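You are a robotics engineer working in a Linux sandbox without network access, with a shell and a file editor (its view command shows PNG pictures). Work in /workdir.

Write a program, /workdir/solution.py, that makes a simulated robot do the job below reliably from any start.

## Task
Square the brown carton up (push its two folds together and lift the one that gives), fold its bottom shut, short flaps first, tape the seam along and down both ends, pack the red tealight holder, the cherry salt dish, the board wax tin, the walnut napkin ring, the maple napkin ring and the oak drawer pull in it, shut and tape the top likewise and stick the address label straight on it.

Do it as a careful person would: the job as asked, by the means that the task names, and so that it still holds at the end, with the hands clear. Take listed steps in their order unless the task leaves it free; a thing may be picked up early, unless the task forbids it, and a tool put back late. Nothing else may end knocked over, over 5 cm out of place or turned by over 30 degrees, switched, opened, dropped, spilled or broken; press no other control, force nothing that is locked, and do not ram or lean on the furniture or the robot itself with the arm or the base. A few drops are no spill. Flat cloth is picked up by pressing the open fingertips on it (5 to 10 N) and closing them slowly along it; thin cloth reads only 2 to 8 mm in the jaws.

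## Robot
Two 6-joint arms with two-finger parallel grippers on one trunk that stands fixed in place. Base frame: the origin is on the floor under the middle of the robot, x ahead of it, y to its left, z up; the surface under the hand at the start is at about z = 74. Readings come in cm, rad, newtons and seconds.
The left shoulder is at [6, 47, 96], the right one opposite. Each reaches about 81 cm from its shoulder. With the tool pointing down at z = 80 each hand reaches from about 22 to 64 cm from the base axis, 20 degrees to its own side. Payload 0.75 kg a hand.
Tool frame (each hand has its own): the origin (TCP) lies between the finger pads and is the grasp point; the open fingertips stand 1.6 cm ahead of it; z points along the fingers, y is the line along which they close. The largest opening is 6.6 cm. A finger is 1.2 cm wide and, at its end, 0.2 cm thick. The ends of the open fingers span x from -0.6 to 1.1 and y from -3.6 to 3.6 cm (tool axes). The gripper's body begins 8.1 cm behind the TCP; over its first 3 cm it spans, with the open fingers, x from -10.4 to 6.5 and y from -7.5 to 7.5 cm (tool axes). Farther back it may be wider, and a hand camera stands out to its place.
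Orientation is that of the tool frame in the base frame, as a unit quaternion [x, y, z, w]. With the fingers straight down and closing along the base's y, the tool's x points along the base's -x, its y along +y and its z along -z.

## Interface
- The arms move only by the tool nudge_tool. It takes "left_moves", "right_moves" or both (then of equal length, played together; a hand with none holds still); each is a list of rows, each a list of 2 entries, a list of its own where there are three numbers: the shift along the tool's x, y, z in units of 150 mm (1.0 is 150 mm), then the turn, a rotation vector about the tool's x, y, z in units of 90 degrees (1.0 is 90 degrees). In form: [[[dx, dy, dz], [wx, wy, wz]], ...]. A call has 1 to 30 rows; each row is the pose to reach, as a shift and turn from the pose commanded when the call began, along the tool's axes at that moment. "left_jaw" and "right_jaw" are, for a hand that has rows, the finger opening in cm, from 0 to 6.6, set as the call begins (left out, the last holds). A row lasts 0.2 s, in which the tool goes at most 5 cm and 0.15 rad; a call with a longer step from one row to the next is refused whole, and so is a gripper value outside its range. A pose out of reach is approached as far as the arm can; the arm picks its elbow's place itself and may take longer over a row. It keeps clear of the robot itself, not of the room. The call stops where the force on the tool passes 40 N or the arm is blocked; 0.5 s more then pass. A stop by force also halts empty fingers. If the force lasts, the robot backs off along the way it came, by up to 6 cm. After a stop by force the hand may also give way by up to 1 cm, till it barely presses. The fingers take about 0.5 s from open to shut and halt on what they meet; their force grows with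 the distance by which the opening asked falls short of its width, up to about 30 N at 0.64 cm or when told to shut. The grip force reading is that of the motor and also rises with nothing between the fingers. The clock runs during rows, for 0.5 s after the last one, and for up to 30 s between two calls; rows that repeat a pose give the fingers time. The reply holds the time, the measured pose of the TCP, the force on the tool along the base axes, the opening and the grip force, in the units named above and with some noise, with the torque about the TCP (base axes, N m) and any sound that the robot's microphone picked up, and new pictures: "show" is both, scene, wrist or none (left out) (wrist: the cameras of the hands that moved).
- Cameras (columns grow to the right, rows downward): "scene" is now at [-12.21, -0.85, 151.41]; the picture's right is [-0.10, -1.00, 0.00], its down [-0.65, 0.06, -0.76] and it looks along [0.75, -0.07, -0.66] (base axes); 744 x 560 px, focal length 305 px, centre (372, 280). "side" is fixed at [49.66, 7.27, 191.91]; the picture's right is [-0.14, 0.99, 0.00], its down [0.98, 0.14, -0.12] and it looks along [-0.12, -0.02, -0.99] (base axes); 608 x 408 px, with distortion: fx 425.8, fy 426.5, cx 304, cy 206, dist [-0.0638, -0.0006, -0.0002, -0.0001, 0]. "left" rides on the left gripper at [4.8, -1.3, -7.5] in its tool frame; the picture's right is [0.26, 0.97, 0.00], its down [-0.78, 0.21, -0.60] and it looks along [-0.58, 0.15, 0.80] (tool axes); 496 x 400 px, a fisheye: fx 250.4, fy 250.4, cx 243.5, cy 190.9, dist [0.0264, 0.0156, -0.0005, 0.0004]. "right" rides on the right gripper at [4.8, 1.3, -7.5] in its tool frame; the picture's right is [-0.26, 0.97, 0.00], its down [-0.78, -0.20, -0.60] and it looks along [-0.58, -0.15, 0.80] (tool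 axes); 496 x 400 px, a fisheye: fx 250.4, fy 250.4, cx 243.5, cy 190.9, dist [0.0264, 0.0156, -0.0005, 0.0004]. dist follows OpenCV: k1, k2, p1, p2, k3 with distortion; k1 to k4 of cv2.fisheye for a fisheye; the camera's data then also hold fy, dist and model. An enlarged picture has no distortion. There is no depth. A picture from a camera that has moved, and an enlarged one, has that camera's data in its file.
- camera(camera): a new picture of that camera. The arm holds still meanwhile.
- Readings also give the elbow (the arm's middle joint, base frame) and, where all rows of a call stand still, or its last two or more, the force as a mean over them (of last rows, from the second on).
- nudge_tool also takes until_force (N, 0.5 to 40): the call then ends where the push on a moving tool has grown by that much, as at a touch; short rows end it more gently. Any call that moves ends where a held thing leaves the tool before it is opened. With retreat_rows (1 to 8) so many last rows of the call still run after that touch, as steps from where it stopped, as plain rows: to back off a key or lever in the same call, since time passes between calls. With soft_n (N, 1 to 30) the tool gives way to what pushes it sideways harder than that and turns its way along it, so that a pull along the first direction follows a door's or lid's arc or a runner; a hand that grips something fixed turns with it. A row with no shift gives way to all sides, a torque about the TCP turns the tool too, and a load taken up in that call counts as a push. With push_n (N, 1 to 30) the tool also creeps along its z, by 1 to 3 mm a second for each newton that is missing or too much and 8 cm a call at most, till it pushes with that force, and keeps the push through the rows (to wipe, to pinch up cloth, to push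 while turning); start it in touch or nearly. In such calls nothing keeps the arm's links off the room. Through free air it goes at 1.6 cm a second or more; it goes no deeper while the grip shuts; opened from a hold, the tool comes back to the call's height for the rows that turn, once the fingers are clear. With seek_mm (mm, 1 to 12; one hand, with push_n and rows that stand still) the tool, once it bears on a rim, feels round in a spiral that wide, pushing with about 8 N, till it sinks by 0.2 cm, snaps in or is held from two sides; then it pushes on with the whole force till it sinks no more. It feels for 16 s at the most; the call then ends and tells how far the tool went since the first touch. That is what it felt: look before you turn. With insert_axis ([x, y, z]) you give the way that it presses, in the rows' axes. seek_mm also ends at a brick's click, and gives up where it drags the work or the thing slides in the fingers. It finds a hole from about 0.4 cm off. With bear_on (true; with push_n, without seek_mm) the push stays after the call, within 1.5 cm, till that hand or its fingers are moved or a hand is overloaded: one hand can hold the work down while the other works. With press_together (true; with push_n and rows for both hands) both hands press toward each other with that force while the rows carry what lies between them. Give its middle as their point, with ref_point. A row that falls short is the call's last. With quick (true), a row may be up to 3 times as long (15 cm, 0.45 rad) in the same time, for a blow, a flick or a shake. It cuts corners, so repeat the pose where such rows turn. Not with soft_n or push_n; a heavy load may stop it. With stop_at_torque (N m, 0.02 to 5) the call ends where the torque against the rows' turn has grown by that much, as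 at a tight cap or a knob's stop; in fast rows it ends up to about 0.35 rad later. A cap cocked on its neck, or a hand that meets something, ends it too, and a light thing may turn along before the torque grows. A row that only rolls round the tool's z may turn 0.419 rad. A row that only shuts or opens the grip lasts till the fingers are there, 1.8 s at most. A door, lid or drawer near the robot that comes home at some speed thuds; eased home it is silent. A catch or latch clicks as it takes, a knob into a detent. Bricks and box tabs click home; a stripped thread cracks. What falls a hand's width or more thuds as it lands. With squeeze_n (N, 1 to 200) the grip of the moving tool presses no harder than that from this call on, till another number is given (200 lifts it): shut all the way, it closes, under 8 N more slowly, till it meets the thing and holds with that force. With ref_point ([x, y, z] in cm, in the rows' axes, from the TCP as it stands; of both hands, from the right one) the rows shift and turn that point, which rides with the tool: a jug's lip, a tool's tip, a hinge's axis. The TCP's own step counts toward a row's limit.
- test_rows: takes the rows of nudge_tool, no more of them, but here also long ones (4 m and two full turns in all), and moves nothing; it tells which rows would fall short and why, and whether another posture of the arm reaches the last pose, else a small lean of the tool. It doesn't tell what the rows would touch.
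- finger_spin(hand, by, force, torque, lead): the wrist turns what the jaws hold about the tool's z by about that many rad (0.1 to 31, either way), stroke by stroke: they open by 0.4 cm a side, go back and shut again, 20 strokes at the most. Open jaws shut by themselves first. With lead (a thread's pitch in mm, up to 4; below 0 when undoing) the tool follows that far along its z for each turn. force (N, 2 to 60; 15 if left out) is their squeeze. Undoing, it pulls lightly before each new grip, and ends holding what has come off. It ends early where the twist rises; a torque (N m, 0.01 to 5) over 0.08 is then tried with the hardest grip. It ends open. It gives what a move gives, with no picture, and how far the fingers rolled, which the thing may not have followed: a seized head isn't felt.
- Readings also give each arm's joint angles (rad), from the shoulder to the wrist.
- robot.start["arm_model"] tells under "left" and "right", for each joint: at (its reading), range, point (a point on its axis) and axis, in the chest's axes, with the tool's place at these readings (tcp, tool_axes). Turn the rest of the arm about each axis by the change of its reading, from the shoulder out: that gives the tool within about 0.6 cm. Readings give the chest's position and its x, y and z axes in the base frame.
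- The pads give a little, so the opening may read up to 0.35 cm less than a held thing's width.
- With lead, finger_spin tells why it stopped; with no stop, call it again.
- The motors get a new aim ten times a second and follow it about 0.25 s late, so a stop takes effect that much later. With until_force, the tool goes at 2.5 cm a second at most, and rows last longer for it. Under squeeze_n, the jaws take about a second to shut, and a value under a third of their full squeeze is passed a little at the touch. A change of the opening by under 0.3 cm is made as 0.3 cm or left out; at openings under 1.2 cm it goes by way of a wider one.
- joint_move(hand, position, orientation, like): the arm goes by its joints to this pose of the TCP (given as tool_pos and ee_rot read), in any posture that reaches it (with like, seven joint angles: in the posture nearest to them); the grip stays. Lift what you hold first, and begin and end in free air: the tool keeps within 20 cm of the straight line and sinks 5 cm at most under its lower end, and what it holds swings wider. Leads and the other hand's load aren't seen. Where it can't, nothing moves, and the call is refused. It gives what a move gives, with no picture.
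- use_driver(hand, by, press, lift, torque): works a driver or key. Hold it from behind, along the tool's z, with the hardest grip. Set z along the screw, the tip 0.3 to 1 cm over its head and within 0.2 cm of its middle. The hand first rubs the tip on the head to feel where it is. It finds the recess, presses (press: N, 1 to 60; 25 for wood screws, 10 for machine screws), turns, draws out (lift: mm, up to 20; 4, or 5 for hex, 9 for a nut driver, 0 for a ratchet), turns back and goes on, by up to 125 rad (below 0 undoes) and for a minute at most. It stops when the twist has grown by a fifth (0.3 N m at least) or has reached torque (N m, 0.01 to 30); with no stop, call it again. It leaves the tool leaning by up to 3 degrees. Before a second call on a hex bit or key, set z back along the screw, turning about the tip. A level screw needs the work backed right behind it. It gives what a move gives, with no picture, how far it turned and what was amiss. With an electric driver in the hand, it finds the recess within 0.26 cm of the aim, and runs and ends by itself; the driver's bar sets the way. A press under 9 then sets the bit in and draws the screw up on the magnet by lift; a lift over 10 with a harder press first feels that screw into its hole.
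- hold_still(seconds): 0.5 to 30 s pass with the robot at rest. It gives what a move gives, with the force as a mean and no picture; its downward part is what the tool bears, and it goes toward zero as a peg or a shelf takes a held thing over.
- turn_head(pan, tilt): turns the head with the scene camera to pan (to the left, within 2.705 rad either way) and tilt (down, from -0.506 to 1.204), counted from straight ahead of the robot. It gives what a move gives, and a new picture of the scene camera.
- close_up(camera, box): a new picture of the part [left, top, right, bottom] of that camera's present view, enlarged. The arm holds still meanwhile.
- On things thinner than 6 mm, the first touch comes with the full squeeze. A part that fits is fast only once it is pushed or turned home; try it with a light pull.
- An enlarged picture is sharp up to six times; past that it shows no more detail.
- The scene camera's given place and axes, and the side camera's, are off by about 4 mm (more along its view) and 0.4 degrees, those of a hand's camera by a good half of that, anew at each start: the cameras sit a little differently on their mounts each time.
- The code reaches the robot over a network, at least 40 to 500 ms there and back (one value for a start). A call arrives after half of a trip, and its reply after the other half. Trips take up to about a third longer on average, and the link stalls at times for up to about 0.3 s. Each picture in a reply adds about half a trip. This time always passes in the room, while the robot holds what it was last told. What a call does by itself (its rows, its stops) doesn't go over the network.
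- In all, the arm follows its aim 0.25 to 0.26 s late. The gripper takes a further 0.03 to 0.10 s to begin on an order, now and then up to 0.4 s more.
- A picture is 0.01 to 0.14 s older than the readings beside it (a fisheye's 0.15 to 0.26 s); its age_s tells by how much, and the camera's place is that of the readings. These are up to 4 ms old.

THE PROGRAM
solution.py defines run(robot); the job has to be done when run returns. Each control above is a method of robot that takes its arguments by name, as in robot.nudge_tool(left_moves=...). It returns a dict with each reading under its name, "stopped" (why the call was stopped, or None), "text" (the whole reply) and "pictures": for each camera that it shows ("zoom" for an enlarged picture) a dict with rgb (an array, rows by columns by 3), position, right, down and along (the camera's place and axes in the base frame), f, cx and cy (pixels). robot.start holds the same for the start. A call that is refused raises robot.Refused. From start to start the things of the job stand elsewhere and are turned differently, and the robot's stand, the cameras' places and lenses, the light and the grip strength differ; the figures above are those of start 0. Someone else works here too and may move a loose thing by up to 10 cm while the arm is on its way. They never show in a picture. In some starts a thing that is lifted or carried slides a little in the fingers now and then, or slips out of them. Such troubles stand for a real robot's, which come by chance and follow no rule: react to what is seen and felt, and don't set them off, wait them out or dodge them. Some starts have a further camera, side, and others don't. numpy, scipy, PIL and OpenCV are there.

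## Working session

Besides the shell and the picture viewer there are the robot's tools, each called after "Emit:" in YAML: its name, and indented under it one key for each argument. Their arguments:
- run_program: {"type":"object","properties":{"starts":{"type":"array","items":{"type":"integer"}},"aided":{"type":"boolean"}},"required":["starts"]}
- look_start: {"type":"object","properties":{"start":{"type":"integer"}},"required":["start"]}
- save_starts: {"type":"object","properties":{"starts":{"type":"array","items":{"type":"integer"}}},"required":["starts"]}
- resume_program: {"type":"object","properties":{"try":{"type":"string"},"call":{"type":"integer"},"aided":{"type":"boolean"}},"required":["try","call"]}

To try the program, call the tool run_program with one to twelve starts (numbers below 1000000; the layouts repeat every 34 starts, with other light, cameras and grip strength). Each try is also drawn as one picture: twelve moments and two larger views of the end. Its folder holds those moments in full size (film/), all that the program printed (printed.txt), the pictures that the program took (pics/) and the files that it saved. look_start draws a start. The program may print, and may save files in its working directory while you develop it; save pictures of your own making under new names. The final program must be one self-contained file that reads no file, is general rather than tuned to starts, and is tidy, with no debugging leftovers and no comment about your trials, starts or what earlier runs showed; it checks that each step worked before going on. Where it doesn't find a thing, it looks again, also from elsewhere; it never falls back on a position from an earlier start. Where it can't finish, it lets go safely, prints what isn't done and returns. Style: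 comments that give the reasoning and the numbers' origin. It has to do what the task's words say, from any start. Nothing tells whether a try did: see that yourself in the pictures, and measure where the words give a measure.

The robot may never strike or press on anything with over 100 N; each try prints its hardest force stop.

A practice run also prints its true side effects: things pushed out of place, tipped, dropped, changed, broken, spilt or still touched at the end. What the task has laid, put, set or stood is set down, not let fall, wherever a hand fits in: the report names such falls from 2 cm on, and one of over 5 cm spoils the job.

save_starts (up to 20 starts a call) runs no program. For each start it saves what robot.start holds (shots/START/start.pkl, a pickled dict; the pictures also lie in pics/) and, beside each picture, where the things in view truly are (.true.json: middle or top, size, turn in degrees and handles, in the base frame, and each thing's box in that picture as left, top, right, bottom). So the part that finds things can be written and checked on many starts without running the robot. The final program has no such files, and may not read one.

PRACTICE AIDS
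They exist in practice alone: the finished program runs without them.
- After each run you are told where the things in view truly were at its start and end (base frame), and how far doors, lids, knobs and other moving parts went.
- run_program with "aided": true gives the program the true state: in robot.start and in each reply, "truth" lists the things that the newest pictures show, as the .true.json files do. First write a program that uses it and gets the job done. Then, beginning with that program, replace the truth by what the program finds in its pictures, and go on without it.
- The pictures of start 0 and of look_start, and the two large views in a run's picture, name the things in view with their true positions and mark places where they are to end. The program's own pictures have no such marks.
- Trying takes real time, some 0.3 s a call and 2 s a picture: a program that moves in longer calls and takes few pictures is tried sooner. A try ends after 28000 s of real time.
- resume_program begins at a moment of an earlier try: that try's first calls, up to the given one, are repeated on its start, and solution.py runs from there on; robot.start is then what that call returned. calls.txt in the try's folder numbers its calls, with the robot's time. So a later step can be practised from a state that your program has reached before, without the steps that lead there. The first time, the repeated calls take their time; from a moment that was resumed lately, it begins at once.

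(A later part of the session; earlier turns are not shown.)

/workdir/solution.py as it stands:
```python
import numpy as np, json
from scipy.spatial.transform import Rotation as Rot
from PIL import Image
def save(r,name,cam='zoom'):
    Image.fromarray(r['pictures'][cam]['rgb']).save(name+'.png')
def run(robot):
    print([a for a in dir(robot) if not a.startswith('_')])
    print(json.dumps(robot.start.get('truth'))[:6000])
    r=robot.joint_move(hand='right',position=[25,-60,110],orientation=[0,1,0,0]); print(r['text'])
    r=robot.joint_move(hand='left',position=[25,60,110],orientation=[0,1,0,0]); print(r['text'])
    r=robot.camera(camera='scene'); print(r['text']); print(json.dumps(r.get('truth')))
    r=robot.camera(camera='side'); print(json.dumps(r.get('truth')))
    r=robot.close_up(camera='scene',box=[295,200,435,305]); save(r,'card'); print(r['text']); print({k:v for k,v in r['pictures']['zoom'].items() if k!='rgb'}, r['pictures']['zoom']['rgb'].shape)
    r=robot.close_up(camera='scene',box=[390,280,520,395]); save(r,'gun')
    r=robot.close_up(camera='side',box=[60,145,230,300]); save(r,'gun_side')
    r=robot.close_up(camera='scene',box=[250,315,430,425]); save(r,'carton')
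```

Emit:
run_program:
  starts: [0]
  aided: true

```text
start 0: the program ran to its end; ended at 7 s after 8 calls; force stops 0; side effects: none; picture: runs/003_start0/film.png
truly, at the start (base frame, cm): brown carton middle [39.8, 10.6, 74.2], turned -98.0 degrees; red tealight holder middle [53.3, 31.2, 76.9], turned 126.0 degrees; brown carton inside top [35.4, 11.3, 82.3], turned -98.0 degrees; cherry salt dish middle [62.1, 48.6, 76.7], turned 126.0 degrees; board wax tin middle [48.1, 38.3, 76.3], turned 126.0 degrees; walnut napkin ring middle [67.3, 41.5, 76.7], turned 126.0 degrees; maple napkin ring middle [55.1, 43.5, 76.7], turned 126.0 degrees; oak drawer pull middle [60.3, 36.3, 76.9], turned 126.0 degrees; address label middle [55.0, -46.5, 81.5], turned -88.0 degrees; brown carton back bottom flap middle [28.6, -3.9, 75.1], turned to 0.0 degrees (shut 90.0, open 0.0); brown carton back wall middle [37.6, -5.2, 75.1], turned to 178.0 degrees (shut 90.0, open 0.0); brown carton front bottom flap middle [30.8, 11.9, 74.2], turned to 0.0 degrees (shut 90.0, open 0.0); brown carton left bottom flap middle [31.6, 14.8, 74.8], turned to 0.0 degrees (shut 90.0, open 0.0); brown carton left wall middle [40.3, 13.6, 74.8], turned to 2.0 degrees (shut 90.0, open 0.0); brown carton back top flap middle [46.7, -6.5, 75.1], turned to 0.0 degrees (shut 90.0, open 0.0); brown carton front top flap middle [48.9, 9.4, 74.2], turned to 0.0 degrees (shut 90.0, open 0.0)
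truly, at the end (base frame, cm): brown carton middle [39.8, 10.6, 74.2], turned -98.0 degrees; red tealight holder middle [53.3, 31.2, 76.9], turned 126.0 degrees; brown carton inside top [35.4, 11.3, 82.3], turned -98.0 degrees; cherry salt dish middle [62.1, 48.6, 76.7], turned 126.0 degrees; board wax tin middle [48.1, 38.3, 76.3], turned 126.0 degrees; walnut napkin ring middle [67.3, 41.5, 76.7], turned 126.0 degrees; maple napkin ring middle [55.1, 43.5, 76.7], turned 126.0 degrees; oak drawer pull middle [60.3, 36.3, 76.9], turned 126.0 degrees; address label middle [55.0, -46.5, 81.5], turned -88.0 degrees
truly, parts that move: brown carton back bottom flap turns from 90 (shut) to 0 (open) degrees: 0 at the start, 0 to 0 on the way, 0 at the end; brown carton back wall turns from 90 (shut) to 0 (open) degrees: 178 at the start, 178 to 178 on the way, 178 at the end; brown carton front bottom flap turns from 90 (shut) to 0 (open) degrees: 0 at the start, 0 to 0 on the way, 0 at the end; brown carton left bottom flap turns from 90 (shut) to 0 (open) degrees: 0 at the start, 0 to 0 on the way, 0 at the end; brown carton left wall turns from 90 (shut) to 0 (open) degrees: 2 at the start, 2 to 2 on the way, 2 at the end; brown carton back top flap turns from 90 (shut) to 0 (open) degrees: 0 at the start, 0 to 0 on the way, 0 at the end; brown carton front top flap turns from 90 (shut) to 0 (open) degrees: 0 at the start, 0 to 0 on the way, 0 at the end; brown carton left top flap turns from 90 (shut) to 0 (open) degrees: 0 at the start, 0 to 0 on the way, 0 at the end
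9], "size": [5.2, 5.2, 3.4], "yaw": 126.0, "tilt": 0, "foot_top_z": [75.2, 78.6]}, {"name": "brown carton inside", "top": [35.4, 11.3, 82.3], "size": [20.8, 14.8], "yaw": -98.0}, {"name": "cherry salt dish", "centre": [62.1, 48.6, 76.7], "size": [5.6, 5.6, 3.0], "yaw": 126.0, "tilt": 0, "foot_top_z": [75.2, 78.2]}, {"name": "board wax tin", "centre": [48.1, 38.3, 76.3], "size": [5.5, 5.5, 2.3], "yaw": 126.0, "tilt": 0, "foot_top_z": [75.2, 77.5]}, {"name": "walnut napkin ring", "centre": [67.3, 41.5, 76.7], "size": [4.7, 4.7, 3.0], "yaw": 126.0, "tilt": 0, "foot_top_z": [75.2, 78.2]}, {"name": "maple napkin ring", "centre": [55.1, 43.5, 76.7], "size": [4.7, 4.7, 3.0], "yaw": 126.0, "tilt": 0, "foot_top_z": [75.2, 78.2]}, {"name": "oak drawer pull", "centre": [60.3, 36.3, 76.9], "size": [4.2, 4.2, 3.5], "yaw": 126.0, "tilt": 0, "foot_top_z": [75.2, 78.7]}, {"name": "address label", "centre": [55.0, -46.5, 81.5], "size": [7.0, 10.0, 0.0], "yaw": -88.0, "tilt": 0, "foot_top_z": [81.4, 81.6]}]
[{"name": "brown carton", "centre": [39.8, 10.6, 74.2], "size": [22.0, 10.1, 0.4], "yaw": -98.0, "tilt": 0, "foot_top_z": [74.0, 74.3]}, {"name": "red tealight holder", "centre": [53.3, 31.2, 76.9], "size": [5.2, 5.2, 3.4], "yaw": 126.0, "tilt": 0, "foot_top_z": [75.2, 78.6]}, {"name": "brown carton inside", "top": [35.4, 11.3, 82.3], "size": [20.8, 14.8], "yaw": -98.0}, {"name": "cherry salt dish", "centre": [62.1, 48.6, 76.7], "size": [5.6, 5.6, 3.0], "yaw": 126.0, "tilt": 0, "foot_top_z": [75.2, 78.2]}, {"name": "board wax tin", "centre": [48.1, 38.3, 76.3], "size": [5.5, 5.5, 2.3], "yaw": 126.0, "tilt": 0, "foot_top_z": [75.2, 77.5]}, {"name": "walnut napkin ring", "centre": [67.3, 41.5, 76.7], "size": [4.7, 4.7, 3.0], "yaw": 126.0, "tilt": 0, "foot_top_z": [75.2, 78.2]}, {"name":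 "maple napkin ring", "centre": [55.1, 43.5, 76.7], "size": [4.7, 4.7, 3.0], "yaw": 126.0, "tilt": 0, "foot_top_z": [75.2, 78.2]}, {"name": "oak drawer pull", "centre": [60.3, 36.3, 76.9], "size": [4.2, 4.2, 3.5], "yaw": 126.0, "tilt": 0, "foot_top_z": [75.2, 78.7]}, {"name": "address label", "centre": [55.0, -46.5, 81.5], "size": [7.0, 10.0, 0.0], "yaw": -88.0, "tilt": 0, "foot_top_z": [81.4, 81.6]}]
5.31 times; it has an f, cx and cy of its own
{'position': array([-12.21,  -0.85, 151.41]), 'right': array([-0.0987, -0.9951,  0.    ]), 'down': array([-0.6518,  0.0646, -0.7556]), 'along': array([ 0.7519, -0.0746, -0.655 ]), 'f': 1621.0, 'cx': 409.2, 'cy': 426.1, 'age_s': 0.042} (560, 744, 3)
```

```bash
cd /workdir; ls -R runs/003_start0; cat runs/003_start0/calls.txt; head -c 3000 runs/003_start0/printed.txt
```

```text
runs/003_start0:
calls.txt
card.png
carton.png
film
film.png
gun.png
gun_side.png
pics
printed.txt
solution.py

runs/003_start0/film:
00_0s.png
01_0s.png
02_0s.png
03_5s.png
04_5s.png
05_5s.png
06_5s.png
07_5s.png
08_5s.png
09_7s.png
10_7s.png
11_7s.png

runs/003_start0/pics:
000_left.json
000_left.png
000_right.json
000_right.png
000_scene.json
000_scene.png
000_side.json
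000_side.png
003_scene.json
003_scene.png
004_side.json
004_side.png
005_zoom.json
005_zoom.png
006_zoom.json
006_zoom.png
007_zoom.json
007_zoom.png
008_zoom.json
008_zoom.png
1 2.8 s joint_move
2 4.7 s joint_move
3 4.8 s camera
4 5.1 s camera
5 5.3 s close_up
6 5.8 s close_up
7 6.3 s close_up
8 6.7 s close_up
['Refused', 'start']
[{"name": "brown carton", "centre": [39.8, 10.6, 74.2], "size": [22.0, 10.1, 0.4], "yaw": -98.0, "tilt": 0, "foot_top_z": [74.0, 74.3]}, {"name": "red tealight holder", "centre": [53.3, 31.2, 76.9], "size": [5.2, 5.2, 3.4], "yaw": 126.0, "tilt": 0, "foot_top_z": [75.2, 78.6]}, {"name": "brown carton inside", "top": [35.4, 11.3, 82.3], "size": [20.8, 14.8], "yaw": -98.0}, {"name": "cherry salt dish", "centre": [62.1, 48.6, 76.7], "size": [5.6, 5.6, 3.0], "yaw": 126.0, "tilt": 0, "foot_top_z": [75.2, 78.2]}, {"name": "board wax tin", "centre": [48.1, 38.3, 76.3], "size": [5.5, 5.5, 2.3], "yaw": 126.0, "tilt": 0, "foot_top_z": [75.2, 77.5]}, {"name": "walnut napkin ring", "centre": [67.3, 41.5, 76.7], "size": [4.7, 4.7, 3.0], "yaw": 126.0, "tilt": 0, "foot_top_z": [75.2, 78.2]}, {"name": "maple napkin ring", "centre": [55.1, 43.5, 76.7], "size": [4.7, 4.7, 3.0], "yaw": 126.0, "tilt": 0, "foot_top_z": [75.2, 78.2]}, {"name": "oak drawer pull", "centre": [60.3, 36.3, 76.9], "size": [4.2, 4.2, 3.5], "yaw": 126.0, "tilt": 0, "foot_top_z": [75.2, 78.7]}, {"name": "address label", "centre": [55.0, -46.5, 81.5], "size": [7.0, 10.0, 0.0], "yaw": -88.0, "tilt": 0, "foot_top_z": [81.4, 81.6]}, {"name": "brown carton back bottom flap", "centre": [28.6, -3.9, 75.1], "handles": [[24.9, -7.0, 75.1]], "moves": "turns", "axis": [-0.14, -0.99, 0.0], "pivot": [32.6, -4.5, 75.1], "now": 0.0, "shut_open": [90.0, 0.0]}, {"name": "brown carton back wall", "centre": [37.6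, -5.2, 75.1], "moves": "turns", "axis": [-0.99, 0.14, 0.0], "pivot": [36.1, -16.1, 74.9], "now": 178.0, "shut_open": [90.0, 0.0]}, {"name": "brown carton front bottom flap", "centre": [30.8, 11.9, 74.2], "handles": [[28.1, 15.9, 74.2]], "moves": "turns", "axis": [0.14, 0.99, 0.0], "pivot": [34.8, 11.3, 74.2], "now": 0.0, "shut_open": [90.0, 0.0]}, {"name": "brown carton left bottom flap", "centre": [31.6, 14.8, 74.8], "handles": [[28.0, 12.7, 74.9]], "moves": "turns", "axis": [-0.14, -0.99, 0.03], "pivot": [35.6, 14.3, 74.8], "now": 0.0, "shut_open": [90.0, 0.0]}, {"name": "brown carton left wall", "centre": [40.3, 13.6, 74.8], "moves": "turns", "axis": [-0.99, 0.14, 0.0], "pivot": [39.1, 5.7, 74.9], "now": 2.0, "shut_open": [90.0, 0.0]}, {"name": "brown carton back top flap", "centre": [46.7, -6.5, 75.1], "handles": [[49.9, -6.9, 75.1]], "moves": "turns", "axis": [0.14, 0.99, 0.0], "pivot": [42.6, -5.9, 75.1], "now": 0.0, "shut_open": [90.0, 0.0]}, {"name": "brown carton front top flap", "centre": [48.9, 9.4, 74.2], "handles": [[52.1, 8.9, 74.2]], "moves": "turns", "axis": [-0.14, -0.99, 0.0], "pivot": [44.9, 9.9, 74.2], "now": 0.0, "shut_open": [90.0, 0.0]}]
time: 2.8
left_tool_pos: [37.24, 35.53, 102.63]
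left_ee_rot: [0.001, 1.0, 0.003, -0.005]
left_force: [1.6, 0.0, 0.8]
left_moment: [-0.06, 0.06, 0.04]
left_gripper_width: 6.6
left_grasp_force: 0.0
left_joint angles: [0.353, -0.073, 0.0, 1.77, -0.003, 1.457, 0.351]
left_elbow: [9.51, 45.7, 126.41]
right_tool_pos: [25.29, -60.18, 
```

View /workdir/runs/003_start0/card.png

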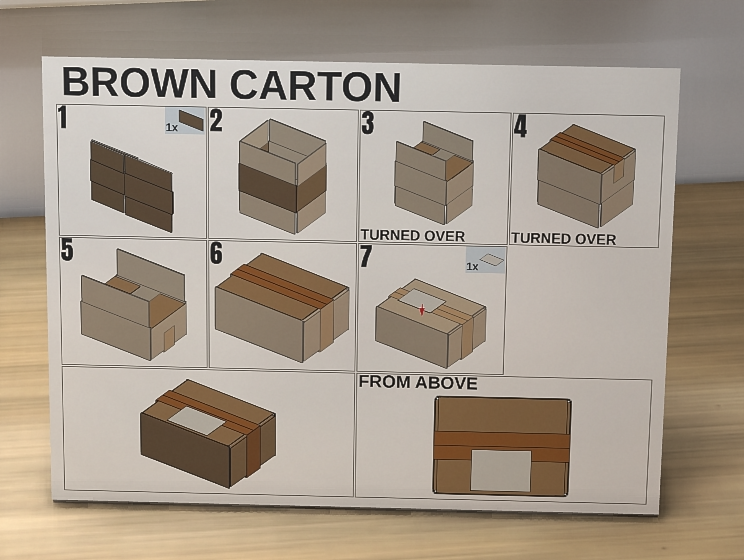

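View /workdir/runs/003_start0/gun.png

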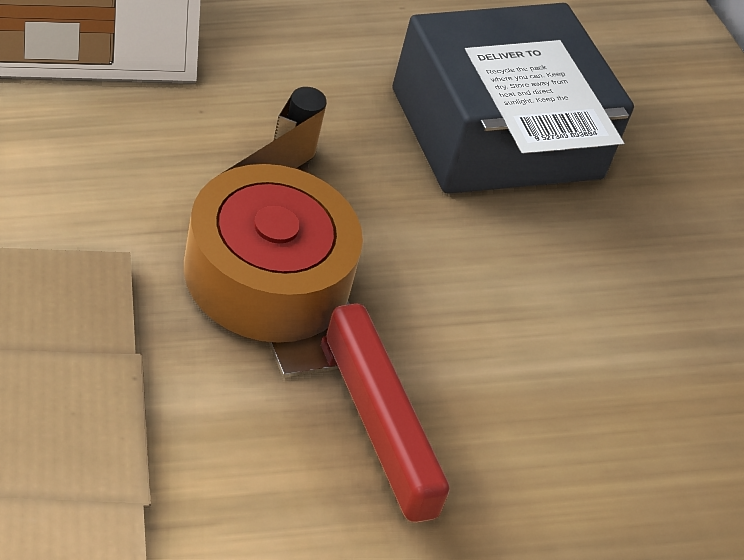

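View /workdir/runs/003_start0/gun_side.png

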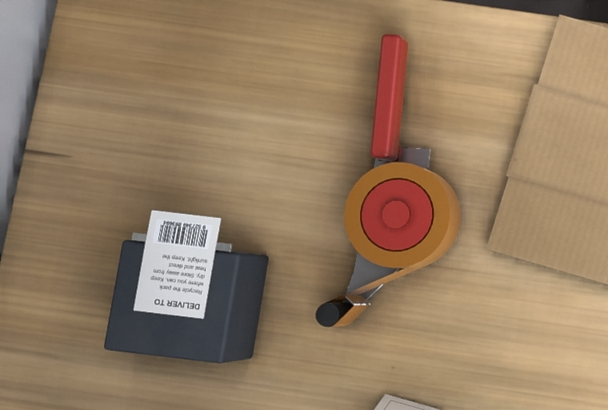

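View /workdir/runs/003_start0/film.png

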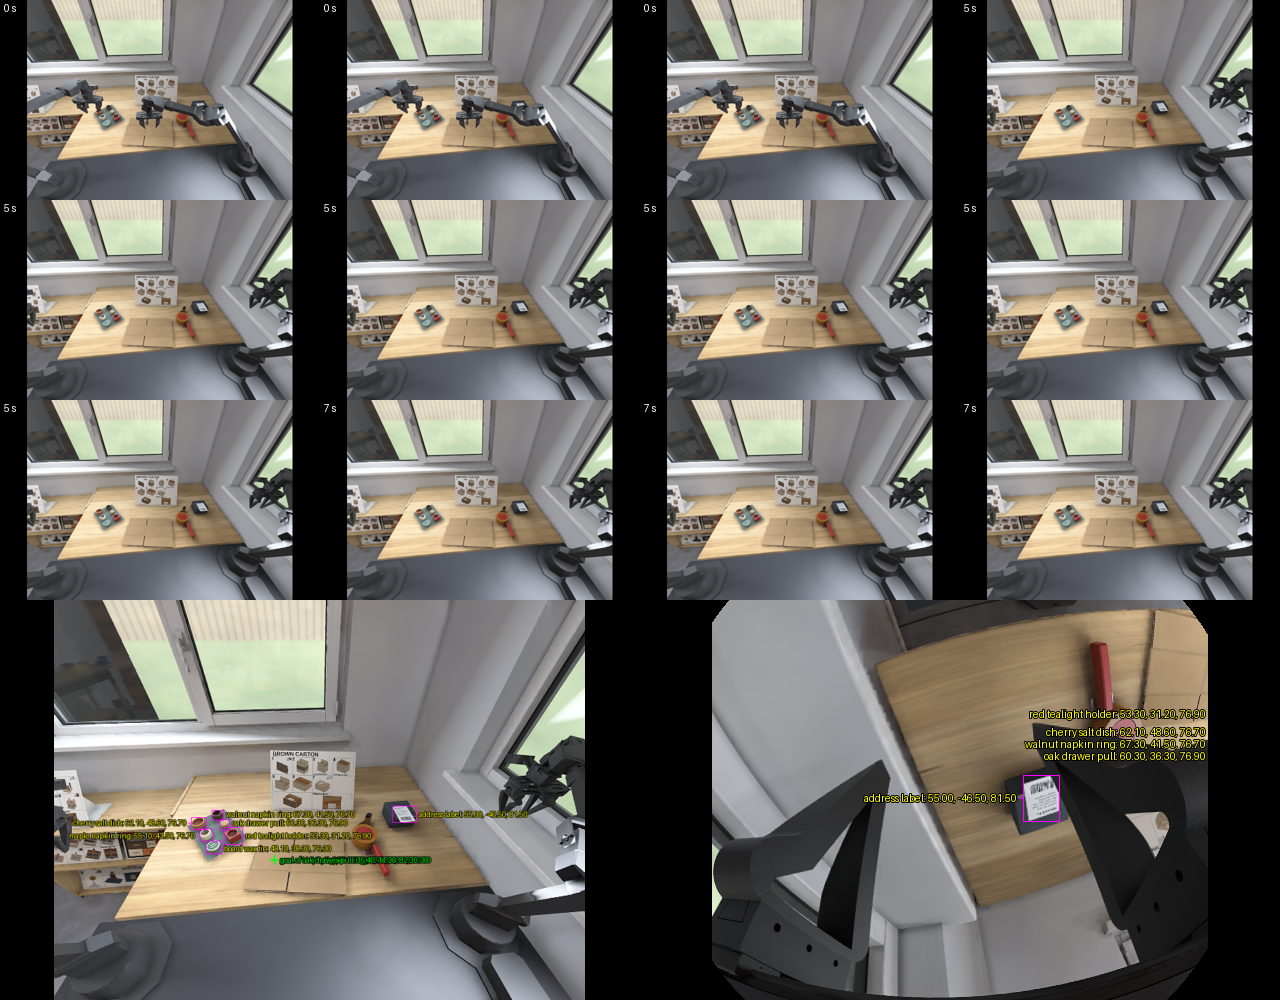

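```bash
cd /workdir; pip list 2>/dev/null | head -50; sed -n '3,60p' runs/003_start0/printed.txt | cut -c1-200; python3 - <<'E'
import pickle
for s in range(0,34,3):
    d=pickle.load(open(f'shots/{s}/start.pkl','rb'))
    p=d['pictures']['scene']; q=d['pictures']['side']; h=d['pictures']['left']
    print(s,p['position'],p['f'],p['rgb'].shape,d['head pan, tilt'],d['chest position'],d['arm_model']['left']['point'][1],'side',q['position'],q['f'],'hand',h['f'],h['rgb'].shape,h.get('model'))
E
```

```text
time: 2.8
left_tool_pos: [37.24, 35.53, 102.63]
left_ee_rot: [0.001, 1.0, 0.003, -0.005]
left_force: [1.6, 0.0, 0.8]
left_moment: [-0.06, 0.06, 0.04]
left_gripper_width: 6.6
left_grasp_force: 0.0
left_joint angles: [0.353, -0.073, 0.0, 1.77, -0.003, 1.457, 0.351]
left_elbow: [9.51, 45.7, 126.41]
right_tool_pos: [25.29, -60.18, 109.67]
right_ee_rot: [-0.001, 1.0, 0.002, -0.004]
right_force: [3.2, -1.6, 1.3]
right_moment: [-0.07, -0.1, -0.03]
right_gripper_width: 6.6
right_grasp_force: 0.0
right_joint angles: [-0.597, -0.401, 0.0, 1.848, -0.003, 1.703, -0.599]
right_elbow: [0.8, -43.49, 125.89]
chest position: [0.0, -0.01, 96.0]
chest axes: [[1.0, -0.0001, 0.0], [0.0001, 1.0, 0.0], [0.0, 0.0, 1.0]]
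head pan, tilt: [-0.099, 0.714]
time: 4.7
left_tool_pos: [25.22, 60.15, 109.68]
left_ee_rot: [0.0, 1.0, -0.002, -0.006]
left_force: [2.1, 2.4, 1.6]
left_moment: [0.05, -0.07, 0.02]
left_gripper_width: 6.6
left_grasp_force: 0.0
left_joint angles: [-0.599, -0.4, 0.0, 1.848, -0.003, 1.709, -0.6]
left_elbow: [0.9, 43.52, 125.9]
right_tool_pos: [25.24, -60.17, 109.63]
right_ee_rot: [-0.001, 1.0, 0.002, -0.005]
right_force: [2.8, -1.9, 1.0]
right_moment: [-0.09, -0.09, -0.01]
right_gripper_width: 6.6
right_grasp_force: 0.0
right_joint angles: [-0.599, -0.401, 0.0, 1.85, -0.003, 1.705, -0.6]
right_elbow: [0.8, -43.49, 125.89]
chest position: [0.0, -0.01, 96.0]
chest axes: [[1.0, 0.0, 0.0], [0.0, 1.0, 0.0], [0.0, 0.0, 1.0]]
head pan, tilt: [-0.099, 0.714]
taken
[{"name": "brown carton", "centre": [39.8, 10.6, 74.2], "size": [22.0, 10.1, 0.4], "yaw": -98.0, "tilt": 0, "foot_top_z": [74.0, 74.3]}, {"name": "red tealight holder", "centre": [53.3, 31.2, 76.9], "
[{"name": "brown carton", "centre": [39.8, 10.6, 74.2], "size": [22.0, 10.1, 0.4], "yaw": -98.0, "tilt": 0, "foot_top_z": [74.0, 74.3]}, {"name": "red tealight holder", "centre": [53.3, 31.2, 76.9], "
5.31 times; it has an f, cx and cy of its own
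{'position': array([-12.21,  -0.85, 151.41]), 'right': array([-0.0987, -0.9951,  0.    ]), 'down': array([-0.6518,  0.0646, -0.7556]), 'along': array([ 0.7519, -0.0746, -0.655 ]), 'f': 1621.0, 'cx': 4
0 [-12.21  -0.85 151.41] 305.0 (560, 744, 3) [-0.099, 0.714] [0.0, -0.01, 96.0] [6.0, 47.0, 0.0] side [ 49.66   7.27 191.91] 425.8 hand 250.4 (400, 496, 3) fisheye
3 [-1.3820e+01  2.0000e-02  1.4901e+02] 297.2 (560, 744, 3) [0.003, 1.023] [-0.01, 0.01, 96.0] [6.0, 47.0, 0.0] side [  3.76   8.06 222.06] 514.4 hand 250.4 (400, 496, 3) fisheye
6 [-12.42   0.74 151.  ] 297.1 (560, 744, 3) [0.089, 0.763] [0.01, -0.01, 95.99] [6.0, 47.0, 0.0] side [ 14.95   5.41 189.96] 411.6 hand 250.4 (400, 496, 3) fisheye
9 [-12.47   1.01 150.94] 289.2 (560, 744, 3) [0.122, 0.77] [-0.0, -0.01, 96.01] [6.0, 47.0, 0.0] side [ 27.19 -17.22 189.35] 439.5 hand 250.4 (400, 496, 3) fisheye
12 [-1.383e+01 -2.000e-02  1.490e+02] 325.7 (560, 744, 3) [-0.003, 1.025] [0.01, -0.0, 96.0] [6.0, 47.0, 0.0] side [ 27.   -33.99 184.75] 357.6 hand 250.4 (400, 496, 3) fisheye
15 [-12.76  -0.24 150.36] 287.1 (560, 744, 3) [-0.03, 0.841] [0.01, -0.01, 96.01] [6.0, 47.0, 0.0] side [ 49.03 -14.09 189.83] 293.3 hand 250.4 (400, 496, 3) fisheye
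18 [-13.2  -0.9 149.8] 292.6 (560, 744, 3) [-0.12, 0.915] [0.0, 0.01, 95.98] [6.0, 47.0, 0.0] side [ 15.73 -39.46 180.17] 396.2 hand 250.4 (400, 496, 3) fisheye
21 [-12.8   -1.89 150.65] 341.4 (560, 744, 3) [-0.234, 0.806] [-0.0, 0.0, 96.0] [6.0, 47.0, 0.0] side [ 11.37  -1.59 180.96] 433.3 hand 250.4 (400, 496, 3) fisheye
24 [-1.4470e+01 -3.0000e-02  1.4837e+02] 282.9 (560, 744, 3) [-0.003, 1.121] [0.01, 0.01, 96.0] [6.0, 47.0, 0.0] side [ 45.82 -11.52 190.82] 311.0 hand 250.4 (400, 496, 3) fisheye
27 [-12.95   0.52 150.1 ] 292.7 (560, 744, 3) [0.068, 0.874] [-0.0, 0.01, 96.0] [6.0, 47.0, 0.0] side [  5.54  20.6  182.3 ] 417.2 hand 250.4 (400, 496, 3) fisheye
30 [-12.51  -0.64 150.81] 326.4 (560, 744, 3) [-0.079, 0.787] [0.0, -0.0, 95.99] [6.0, 47.0, 0.0] side [ 13.46  -1.87 221.79] 514.4 hand 250.4 (400, 496, 3) fisheye
33 [-12.1   -0.32 151.57] 364.6 (560, 744, 3) [-0.037, 0.695] [-0.01, -0.0, 96.0] [6.0, 47.0, 0.0] side [ 22.09  12.56 202.17] 500.3 hand 250.4 (400, 496, 3) fisheye
```

```bash
mkdir -p /workdir/dev && cd /workdir/dev && python3 -c "
import importlib
for m in ['numpy','scipy','PIL','cv2','matplotlib','mujoco','numba','sklearn','skimage']:
    try: print(m, importlib.import_module(m).__version__)
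    except Exception as e: print(m,'no')
"
cat > base.py <<'E'
import numpy as np, json, time, pickle
import cv2
from scipy.spatial.transform import Rotation as Rot
from PIL import Image
np.set_printoptions(precision=2, suppress=True, linewidth=200)
rad=np.radians; deg=np.degrees
X,Y,Z=np.eye(3)
def unit(v):
    v=np.asarray(v,float); return v/np.linalg.norm(v)
def rot(axis,ang): return Rot.from_rotvec(unit(axis)*ang).as_matrix()
def rotvec(R): return Rot.from_matrix(R).as_rotvec()
def frame(z,y):
    z=unit(z); y=unit(np.asarray(y,float)-z*np.dot(y,z)); return np.column_stack([np.cross(y,z),y,z])
def frame_zx(z,x):
    z=unit(z); x=unit(np.asarray(x,float)-z*np.dot(x,z)); return np.column_stack([x,np.cross(z,x),z])
def V(*a): return np.array(a,float)
DOWN=frame(-Z,Y)
SIDE={'left':1.0,'right':-1.0}
LO=V(-3.054,-1.815,0.035,-3.054,-1.8326,-3.054); HI=V(3.054,1.2217,3.107,3.054,2.199,3.054)
UP,FORE,HAND,BEND=30.59,30.0,20.0,0.1974
def fk(hand,q):
    s=SIDE[hand]
    R1=rot(Z,-s*q[0]); sh=V(6,47*s,96)
    el=sh+R1@rot(Y,q[1]+BEND)@Z*UP
    R3=R1@rot(Y,q[1]+q[2]); wr=el+R3@Z*FORE
    R=R3@rot(Z,-s*q[3])@rot(Y,q[4])@rot(Z,-s*q[5])
    return wr+R@Z*HAND,R,el,wr
def ik(hand,p,R):
    s=SIDE[hand]; w=p-R[:,2]*HAND-V(6,47*s,96)
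    d=np.linalg.norm(w); c=(d*d-UP*UP-FORE*FORE)/(2*UP*FORE)
    if abs(c)>1: return []
    e=np.arccos(c); a=np.arctan2(np.hypot(w[0],w[1]),w[2])-np.arctan2(FORE*np.sin(e),UP+FORE*np.cos(e))
    q1=-s*np.arctan2(w[1],w[0]); q2=a-BEND; q3=e+BEND
    M=(rot(Z,-s*q1)@rot(Y,q2+q3)).T@R
    out=[]
    for sg in (1,-1):
        q5=sg*np.arccos(np.clip(M[2,2],-1,1))
        q4=np.arctan2(sg*M[1,2],sg*M[0,2]); q6=np.arctan2(sg*M[2,1],-sg*M[2,0])
        q=V(q1,q2,q3,-s*q4,q5,-s*q6)
        if np.all(q>=LO) and np.all(q<=HI): out.append(q)
    return out
def q6(q7): return np.delete(np.asarray(q7,float),2)
def q7(q): return [float(v) for v in np.insert(q,2,0.0)]

class Bot:
    def __init__(s,robot):
        s.rb=robot; s.r=robot.start; s.cmd={}; s.n=0; s.truth={}
        for h in SIDE: s.cmd[h]=s.pose(h)
        s.take(s.r,False)
    def take(s,r,count=True):
        if count: s.n+=1
        if 'left_tool_pos' in r: s.r=r
        if r.get('truth'): s.truth={t['name']:t for t in r['truth']}
        return r
    def pose(s,h): return np.array(s.r[h+'_tool_pos'],float),Rot.from_quat(s.r[h+'_ee_rot']).as_matrix()
    def force(s,h): return np.array(s.r[h+'_force'],float)
    def q(s,h): return q6(s.r[h+'_joint angles'])
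    def jmove(s,h,p,R,like=None):
        kw={} if like is None else {'like':q7(like)}
        r=s.take(s.rb.joint_move(hand=h,position=[float(v) for v in p],orientation=[float(v) for v in Rot.from_matrix(R).as_quat()],**kw))
        s.cmd[h]=(np.array(p,float),R) if not r['stopped'] else s.pose(h)
        if r['stopped']: print('  jmove stopped',r['stopped'])
        return r
    def move(s,left=None,right=None,step=4.0,turn=0.14,hold=0,**kw):
        ways={h:([w] if isinstance(w,tuple) else list(w)) for h,w in (('left',left),('right',right)) if w is not None}
        n=max(len(w) for w in ways.values())
        rows={h:[] for h in ways}; last={h:s.cmd[h] for h in ways}
        for i in range(n):
            tg={h:w[min(i,len(w)-1)] for h,w in ways.items()}
            tg={h:(np.asarray(t[0],float),last[h][1] if t[1] is None else t[1]) for h,t in tg.items()}
            k=1
            for h in ways:
                k=max(k,int(np.ceil(np.linalg.norm(tg[h][0]-last[h][0])/step-1e-6)),int(np.ceil(np.linalg.norm(rotvec(last[h][1].T@tg[h][1]))/turn-1e-6)))
            for h in ways:
                p0,R0=last[h]; p1,R1=tg[h]; w=rotvec(R0.T@R1)
                rows[h]+=[(p0+(p1-p0)*j/k,R0@Rot.from_rotvec(w*j/k).as_matrix()) for j in range(1,k+1)]
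                last[h]=tg[h]
        for h in ways: rows[h]+=[rows[h][-1]]*hold
        N=len(next(iter(rows.values())))
        for a in range(0,N,30):
            args=dict(kw)
            for h in ways:
                p0,R0=s.cmd[h]
                args[h+'_moves']=[[(R0.T@(p-p0)/15).tolist(),(rotvec(R0.T@R)/(np.pi/2)).tolist()] for p,R in rows[h][a:a+30]]
            r=s.take(s.rb.nudge_tool(**args))
            for h in ways: s.cmd[h]=s.pose(h) if r['stopped'] else rows[h][a:a+30][-1]
            if r['stopped']:
                print('  stopped:',r['stopped']); break
        return r
    def rel(s,h,d,**kw):
        return s.move(**{h:(s.cmd[h][0]+np.asarray(d,float),None)},**kw)
    def jaw(s,h,w,n=3,**kw):
        return s.move(**{h:s.cmd[h],h+'_jaw':w},hold=n-1,**kw)
    def shot(s,name,cam='scene',box=None):
        r=s.take(s.rb.camera(camera=cam) if box is None else s.rb.close_up(camera=cam,box=[int(b) for b in box]))
        pic=r['pictures'][cam if box is None else 'zoom']
        if name: Image.fromarray(pic['rgb']).save(f'{name}.png')
        return pic
    def st(s,tag=''):
        o=f'[{s.n}] {tag} t={s.r["time"]}'
        for h in SIDE:
            p,R=s.pose(h); o+=f' | {h[0]} p={p} e={p-s.cmd[h][0]} dR={deg(rotvec(R@s.cmd[h][1].T)).round(1)} F={s.force(h)} w={s.r[h+"_gripper_width"]}'
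        print(o)
    def tr(s):
        o=[]
        for n,t in s.truth.items():
            if n=='brown carton': o.append(f'C {t["centre"]} yaw {t["yaw"]} tilt {t["tilt"]}')
            elif 'now' in t: o.append(f'{n[13:].replace(" flap","").replace("bottom","B").replace("top","T")}={t["now"]}')
        print('    truth:',', '.join(o))
def project(pic,P):
    d=np.asarray(P,float)-pic['position']
    x,y,z=d@pic['right'],d@pic['down'],d@pic['along']
    m=pic.get('model')
    if m=='fisheye':
        r=np.hypot(x,y)+1e-12; t=np.arctan2(r,z); k=pic['dist']; t2=t*t
        td=t*(1+t2*(k[0]+t2*(k[1]+t2*(k[2]+t2*k[3])))); u,v=x*td/r,y*td/r
    else:
        u,v=x/z,y/z
        if m=='radial':
            k1,k2,p1,p2,k3=pic['dist']; r2=u*u+v*v; g=1+r2*(k1+r2*(k2+r2*k3))
            u,v=u*g+2*p1*u*v+p2*(r2+2*u*u),v*g+p1*(r2+2*v*v)+2*p2*u*v
    return np.stack([pic['cx']+pic['f']*u,pic['cy']+pic.get('fy',pic['f'])*v],-1)
def ray(pic,uv):
    uv=np.asarray(uv,float); u=(uv[...,0]-pic['cx'])/pic['f']; v=(uv[...,1]-pic['cy'])/pic.get('fy',pic['f'])
    m=pic.get('model'); w=np.ones_like(u)
    if m=='fisheye':
        td=np.hypot(u,v)+1e-12; t=td.copy(); k=pic['dist']
        for _ in range(8):
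            t2=t*t; t=td/(1+t2*(k[0]+t2*(k[1]+t2*(k[2]+t2*k[3]))))
        u,v,w=u*np.sin(t)/td,v*np.sin(t)/td,np.cos(t)
    elif m=='radial':
        k1,k2=pic['dist'][:2]; a,b=u,v
        for _ in range(8):
            r2=a*a+b*b; g=1+r2*(k1+r2*k2); a,b=u/g,v/g
        u,v=a,b
    d=u[...,None]*pic['right']+v[...,None]*pic['down']+w[...,None]*pic['along']
    return d/np.linalg.norm(d,axis=-1,keepdims=True)
def at_height(pic,uv,z):
    d=ray(pic,uv); return pic['position']+d*((z-pic['position'][2])/d[...,2])[...,None]
def boxat(pic,P,half):
    c=project(pic,P); k=pic['f']*half/np.dot(np.asarray(P)-pic['position'],pic['along']); H,W=pic['rgb'].shape[:2]
    return [max(0,c[0]-k),max(0,c[1]-k*H/W),min(W,c[0]+k),min(H,c[1]+k*H/W)]
E
cat > util.py <<'E'
import sys,glob,json,os
sys.path.insert(0,'/workdir/dev')
from base import *
def load(path):
    path=path.replace('.png','')
    d=json.load(open(path+'.json'))
    for k in ('position','right','down','along','dist'):
        if k in d: d[k]=np.array(d[k],float)
    d['rgb']=np.array(Image.open(path+'.png').convert('RGB')); return d
def montage(files,out='/tmp/m.png',cols=3,w=520):
    ims=[]
    for f in files:
        im=cv2.imread(f) if isinstance(f,str) else np.ascontiguousarray(f[...,::-1])
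        h=int(w*0.753); k=min(w/im.shape[1],h/im.shape[0]); im=cv2.resize(im,None,fx=k,fy=k,interpolation=cv2.INTER_AREA if k<1 else cv2.INTER_CUBIC)
        c=np.zeros((h,w,3),np.uint8); c[:im.shape[0],:im.shape[1]]=im[:h,:w]
        if isinstance(f,str): cv2.putText(c,os.path.basename(f)[:-4],(4,16),0,0.55,(0,255,255),1,cv2.LINE_AA)
        ims.append(c)
    while len(ims)%cols: ims.append(ims[0]*0)
    cv2.imwrite(out,np.vstack([np.hstack(ims[i:i+cols]) for i in range(0,len(ims),cols)]))
def lastrun(): return sorted(glob.glob('/workdir/runs/*'),key=lambda p:int(os.path.basename(p).split('_')[0]))[-1]
if __name__=='__main__':
    a=sys.argv[1:]; cols=int(a[0]); w=int(a[1]); fs=[]
    for p in a[2:]: fs+=sorted(glob.glob(p if p.startswith('/') or p.startswith('runs') else lastrun()+'/'+p))
    montage(fs,cols=cols,w=w); print(len(fs))
E
python3 - <<'E'
import sys; sys.path.insert(0,'/workdir/dev')
from util import *
for s in range(0,34,6):
    d=pickle.load(open(f'/workdir/shots/{s}/start.pkl','rb'))
    for h in SIDE:
        q=q6(d[h+'_joint angles']); p,R,el,wr=fk(h,q); Rm=Rot.from_quat(d[h+'_ee_rot']).as_matrix()
        print(s,h,p-d[h+'_tool_pos'],deg(rotvec(R@Rm.T)),el-d[h+'_elbow'],ik(h,p,R)[0]-q)
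p=load('/workdir/runs/003_start0/pics/003_scene'); q=load('/workdir/runs/003_start0/pics/004_side')
montage([p['rgb'],q['rgb']],cols=2,w=744)
E
```

```text
numpy 2.3.5
scipy 1.16.1
PIL 12.3.0
cv2 4.12.0
matplotlib no
mujoco 3.10.0
numba no
sklearn no
skimage no
0 left [ 0.07 -0.02 -0.  ] [-0.14 -0.01  0.  ] [ 0.05 -0.01 -0.06] [-0.  0.  0.  0. -0. -0.]
0 right [-0.01  0.04 -0.09] [0.02 0.13 0.06] [ 0.04  0.09 -0.1 ] [ 0. -0.  0.  0. -0.  0.]
6 left [ 0.04 -0.04 -0.02] [0.   0.11 0.01] [-0.03 -0.05 -0.02] [ 0. -0.  0. -0. -0.  0.]
6 right [ 0.04 -0.01 -0.08] [-0.1  -0.   -0.06] [ 0.06  0.04 -0.04] [ 0. -0.  0. -0. -0.  0.]
12 left [-0.01 -0.04 -0.09] [-0.01  0.14  0.06] [-0.02 -0.02 -0.03] [-0. -0.  0.  0. -0. -0.]
12 right [ 0.01  0.02 -0.13] [-0.13  0.12 -0.06] [ 0.06  0.06 -0.08] [-0.  0. -0. -0.  0. -0.]
18 left [ 0.03 -0.04  0.02] [-0.07 -0.09 -0.11] [-0.03 -0.02  0.05] [ 0.  0.  0.  0. -0.  0.]
18 right [ 0.01  0.05 -0.06] [-0.04 -0.08  0.17] [ 0.03  0.04 -0.01] [ 0.  0. -0.  0.  0.  0.]
24 left [0.07 0.01 0.  ] [-0.09  0.02  0.01] [ 0.   -0.04 -0.  ] [-0. -0.  0. -0. -0. -0.]
24 right [ 0.01  0.02 -0.02] [ 0.06 -0.06 -0.05] [ 0.01 -0.04  0.01] [ 0. -0.  0. -0. -0.  0.]
30 left [ 0.02 -0.02 -0.03] [ 0.01 -0.   -0.06] [0.01 0.01 0.01] [-0.  0. -0. -0.  0. -0.]
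30 right [ 0.04 -0.01 -0.03] [-0.05  0.1  -0.05] [0.03 0.03 0.01] [ 0. -0.  0. -0. -0.  0.]
```

View /tmp/m.png

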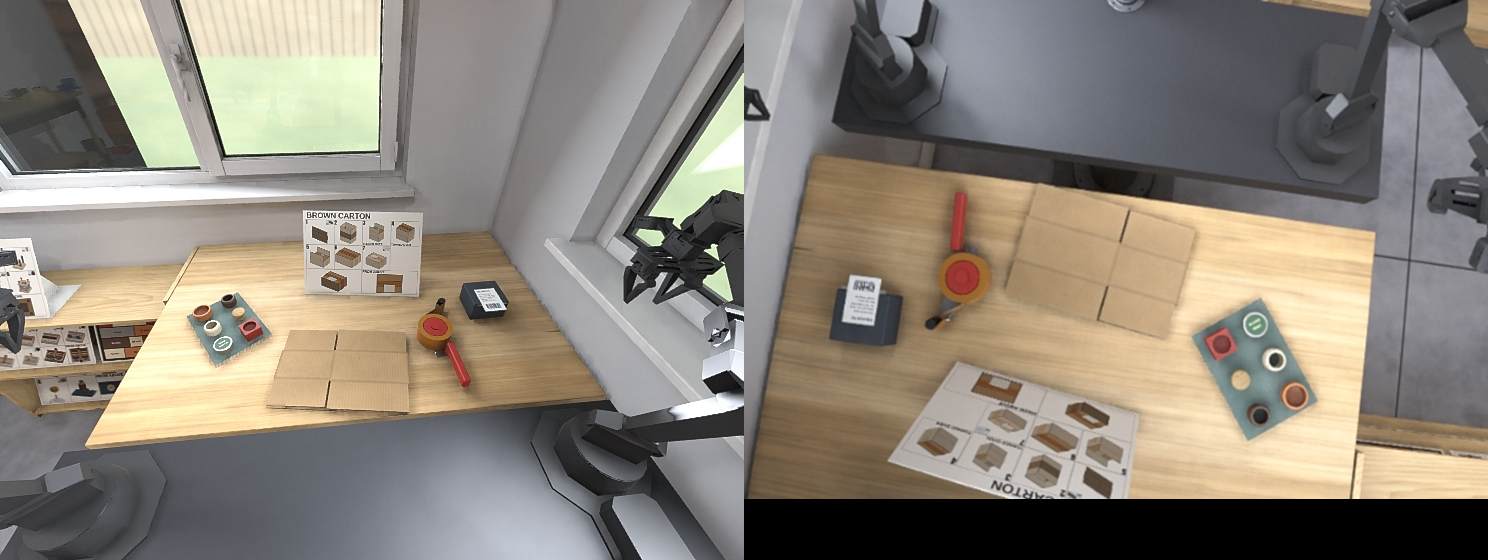

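```bash
cd /workdir/dev; cat > mk.sh <<'E'
#!/bin/bash
cd /workdir/dev; cat base.py "$@" > ../solution.py; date
E
chmod +x mk.sh
cat > e1.py <<'E'
def run(robot):
    b=Bot(robot); t0=time.time()
    b.jmove('right',V(35,-35,105),DOWN); b.st()
    P=V(42,7,110)
    R=frame_zx(-Y,-Z)
    b.jmove('left',P,R); b.st('horizontal')
    pic=b.shot(None,'side'); sc=b.shot(None,'scene')
    b.shot('g_top_open','side',boxat(pic,P+7*Y,20))
    b.jaw('left',0); b.shot('g_top_shut','side',boxat(pic,P+7*Y,20))
    b.move(left=(P,frame_zx(-Y,-X))); b.st('rolled')
    b.shot('g_side_shut','side',boxat(pic,P+7*Y,20)); b.shot('g_scene_shut','scene',boxat(sc,P+7*Y,20))
    b.shot('g_hand_shut','left')
    b.jaw('left',6.6);b.shot('g_side_open','side',boxat(pic,P+7*Y,20))
    print(time.time()-t0)
    b.move(left=(V(32,32,85),DOWN),left_jaw=0); b.st('above')
    r=b.rel('left',-14*Z,until_force=5); b.st('touch'); print(r['text'])
    b.take(robot.hold_still(seconds=1)); b.st('still')
    b.rel('left',3*Z); b.st('up 3')
    b.rel('left',-1.5*Z); b.st('down 1.5')
    for i in range(8):
        b.rel('left',-0.4*Z,hold=2); b.st('down .4')
    b.shot('tip','scene',boxat(sc,V(32,32,78),14))
    b.rel('left',8*Z); b.st('up')
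    print(robot.test_rows(left_moves=[[[0,0,-0.1],[0,0,0]],[[-4,0,0],[0,0,0]]])['text'])
    print(time.time()-t0)
E
./mk.sh e1.py
```

```text
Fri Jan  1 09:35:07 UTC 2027
```

Emit:
run_program:
  starts: [0]
  aided: true

```text
start 0: the program ran to its end; ended at 37 s after 29 calls; force stops 1, the hardest at 53 N; side effects: none; picture: runs/004_start0/film.png
truly, at the start (base frame, cm): brown carton middle [39.8, 10.6, 74.2], turned -98.0 degrees; red tealight holder middle [53.3, 31.2, 76.9], turned 126.0 degrees; brown carton inside top [35.4, 11.3, 82.3], turned -98.0 degrees; cherry salt dish middle [62.1, 48.6, 76.7], turned 126.0 degrees; board wax tin middle [48.1, 38.3, 76.3], turned 126.0 degrees; walnut napkin ring middle [67.3, 41.5, 76.7], turned 126.0 degrees; maple napkin ring middle [55.1, 43.5, 76.7], turned 126.0 degrees; oak drawer pull middle [60.3, 36.3, 76.9], turned 126.0 degrees; address label middle [55.0, -46.5, 81.5], turned -88.0 degrees; brown carton back bottom flap middle [28.6, -3.9, 75.1], turned to 0.0 degrees (shut 90.0, open 0.0); brown carton back wall middle [37.6, -5.2, 75.1], turned to 178.0 degrees (shut 90.0, open 0.0); brown carton front bottom flap middle [30.8, 11.9, 74.2], turned to 0.0 degrees (shut 90.0, open 0.0); brown carton left bottom flap middle [31.6, 14.8, 74.8], turned to 0.0 degrees (shut 90.0, open 0.0); brown carton left wall middle [40.3, 13.6, 74.8], turned to 2.0 degrees (shut 90.0, open 0.0); brown carton back top flap middle [46.7, -6.5, 75.1], turned to 0.0 degrees (shut 90.0, open 0.0); brown carton front top flap middle [48.9, 9.4, 74.2], turned to 0.0 degrees (shut 90.0, open 0.0)
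truly, at the end (base frame, cm): brown carton middle [39.8, 10.6, 74.2], turned -98.0 degrees; red tealight holder middle [53.3, 31.2, 76.9], turned 126.0 degrees; brown carton inside top [35.4, 11.3, 82.3], turned -98.0 degrees; cherry salt dish middle [62.1, 48.6, 76.7], turned 126.0 degrees; board wax tin middle [48.1, 38.3, 76.3], turned 126.0 degrees; walnut napkin ring middle [67.3, 41.5, 76.7], turned 126.0 degrees; maple napkin ring middle [55.1, 43.5, 76.7], turned 126.0 degrees; oak drawer pull middle [60.3, 36.3, 76.9], turned 126.0 degrees; address label middle [55.0, -46.5, 81.5], turned -88.0 degrees; brown carton left bottom flap middle [31.6, 14.8, 74.8], turned to 0.0 degrees (shut 90.0, open 0.0); brown carton front bottom flap middle [30.8, 11.9, 74.2], turned to 0.0 degrees (shut 90.0, open 0.0); brown carton left wall middle [40.3, 13.6, 74.8], turned to 2.0 degrees (shut 90.0, open 0.0); brown carton left top flap middle [48.9, 12.4, 74.8], turned to 0.0 degrees (shut 90.0, open 0.0); order board middle [57.7, 39.9, 74.6], turned 126.0 degrees; brown carton front top flap middle [48.9, 9.4, 74.2], turned to 0.0 degrees (shut 90.0, open 0.0); red tape gun middle [43.5, -27.6, 76.9], turned 5.0 degrees
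truly, parts that move: brown carton back bottom flap turns from 90 (shut) to 0 (open) degrees: 0 at the start, 0 to 0 on the way, 0 at the end; brown carton back wall turns from 90 (shut) to 0 (open) degrees: 178 at the start, 178 to 178 on the way, 178 at the end; brown carton front bottom flap turns from 90 (shut) to 0 (open) degrees: 0 at the start, 0 to 0 on the way, 0 at the end; brown carton left bottom flap turns from 90 (shut) to 0 (open) degrees: 0 at the start, 0 to 0 on the way, 0 at the end; brown carton left wall turns from 90 (shut) to 0 (open) degrees: 2 at the start, 2 to 2 on the way, 2 at the end; brown carton back top flap turns from 90 (shut) to 0 (open) degrees: 0 at the start, 0 to 0 on the way, 0 at the end; brown carton front top flap turns from 90 (shut) to 0 (open) degrees: 0 at the start, 0 to 0 on the way, 0 at the end; brown carton left top flap turns from 90 (shut) to 0 (open) degrees: 0 at the start, 0 to 0 on the way, 0 at the end
 | r p=[ 35.02 -35.   104.34] e=[ 0.02  0.   -0.66] dR=[-0.7  1.1 -0.1] F=[0.7 0.4 1.3] w=6.6
[18] down 1.5 t=25.4 | l p=[31.7  32.26 77.28] e=[-0.06  0.04  0.13] dR=[ 0.1  0.1 -0. ] F=[-1.   0.9  2.6] w=0.0 | r p=[ 35.02 -34.99 104.34] e=[ 0.02  0.01 -0.66] dR=[-0.7  1.1 -0.1] F=[ 0.6 -0.3  0.8] w=6.6
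[19] down .4 t=26.7 | l p=[31.74 32.19 76.84] e=[-0.02 -0.03  0.09] dR=[ 0.1 -0.  -0. ] F=[-2.1  1.   1.7] w=0.0 | r p=[ 35.02 -34.99 104.34] e=[ 0.02  0.01 -0.66] dR=[-0.7  1.1 -0.1] F=[0.7 0.6 1. ] w=6.6
[20] down .4 t=28.0 | l p=[31.79 32.13 76.51] e=[ 0.03 -0.09  0.16] dR=[-0.  -0.2 -0. ] F=[-0.6  1.6  2. ] w=0.0 | r p=[ 35.02 -34.99 104.34] e=[ 0.02  0.01 -0.66] dR=[-0.7  1.1 -0.1] F=[ 0.4 -0.8  0.1] w=6.6
[21] down .4 t=29.2 | l p=[31.73 32.16 76.01] e=[-0.03 -0.06  0.06] dR=[ 0.1 -0.  -0. ] F=[-1.2  0.7  0.9] w=0.0 | r p=[ 35.02 -34.99 104.34] e=[ 0.02  0.01 -0.66] dR=[-0.7  1.1 -0.1] F=[-0.1 -0.2  0.5] w=6.6
[22] down .4 t=30.5 | l p=[31.79 32.13 75.69] e=[ 0.03 -0.09  0.14] dR=[-0.  -0.2 -0. ] F=[-0.6  0.7  1. ] w=0.0 | r p=[ 35.02 -34.99 104.33] e=[ 0.02  0.01 -0.67] dR=[-0.7  1.1 -0.1] F=[ 0.4  0.2 -0.1] w=6.6
[23] down .4 t=31.8 | l p=[31.81 32.14 75.58] e=[ 0.05 -0.08  0.43] dR=[-0.  -0.2 -0. ] F=[-7.4  4.8 22.7] w=0.0 | r p=[ 35.02 -34.99 104.33] e=[ 0.02  0.01 -0.67] dR=[-0.7  1.1 -0.1] F=[1.2 0.1 0.3] w=6.6
[24] down .4 t=33.0 | l p=[31.82 32.15 75.56] e=[ 0.06 -0.07  0.81] dR=[-0.1 -0.2  0. ] F=[-10.    5.8  36.7] w=0.0 | r p=[ 35.03 -34.99 104.33] e=[ 0.03  0.01 -0.67] dR=[-0.6  1.1 -0.1] F=[0.5 0.9 0.5] w=6.6
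  stopped: stopped in row 2 (left hand): the force on the tool passed its limit at 53 N (the readings are from after the stop); the commanded pose is now the measured one
[25] down .4 t=34.0 | l p=[31.78 32.25 75.68] e=[0. 0. 0.] dR=[0. 0. 0.] F=[-0.2  0.7  1.4] w=0.0 | r p=[ 35.03 -34.99 104.33] e=[ 0.03  0.01 -0.67] dR=[-0.6  1.1 -0.1] F=[0.3 0.6 0.8] w=6.6
[26] down .4 t=35.3 | l p=[31.84 32.15 75.62] e=[ 0.06 -0.1   0.34] dR=[-0.2 -0.3  0. ] F=[-4.2  2.4 12.9] w=0.0 | r p=[ 35.03 -34.99 104.33] e=[ 0.03  0.01 -0.67] dR=[-0.6  1.1 -0.1] F=[1.  0.1 0.6] w=6.6
[28] up t=36.9 | l p=[31.08 32.2  82.47] e=[-0.7  -0.05 -0.81] dR=[0.2 0.6 0.1] F=[ 0.7  0.3 -2.8] w=0.0 | r p=[ 35.03 -34.99 104.33] e=[ 0.03  0.01 -0.67] dR=[-0.6  1.  -0.1] F=[0.9 0.9 0.1] w=6.6
left hand would fall short: row 2 (row 2: joint 2 at its end (1 is at the shoulder); short by 27.8 cm and 0.0 rad; no clear posture reaches the last pose from here)
30.1250319480896
```

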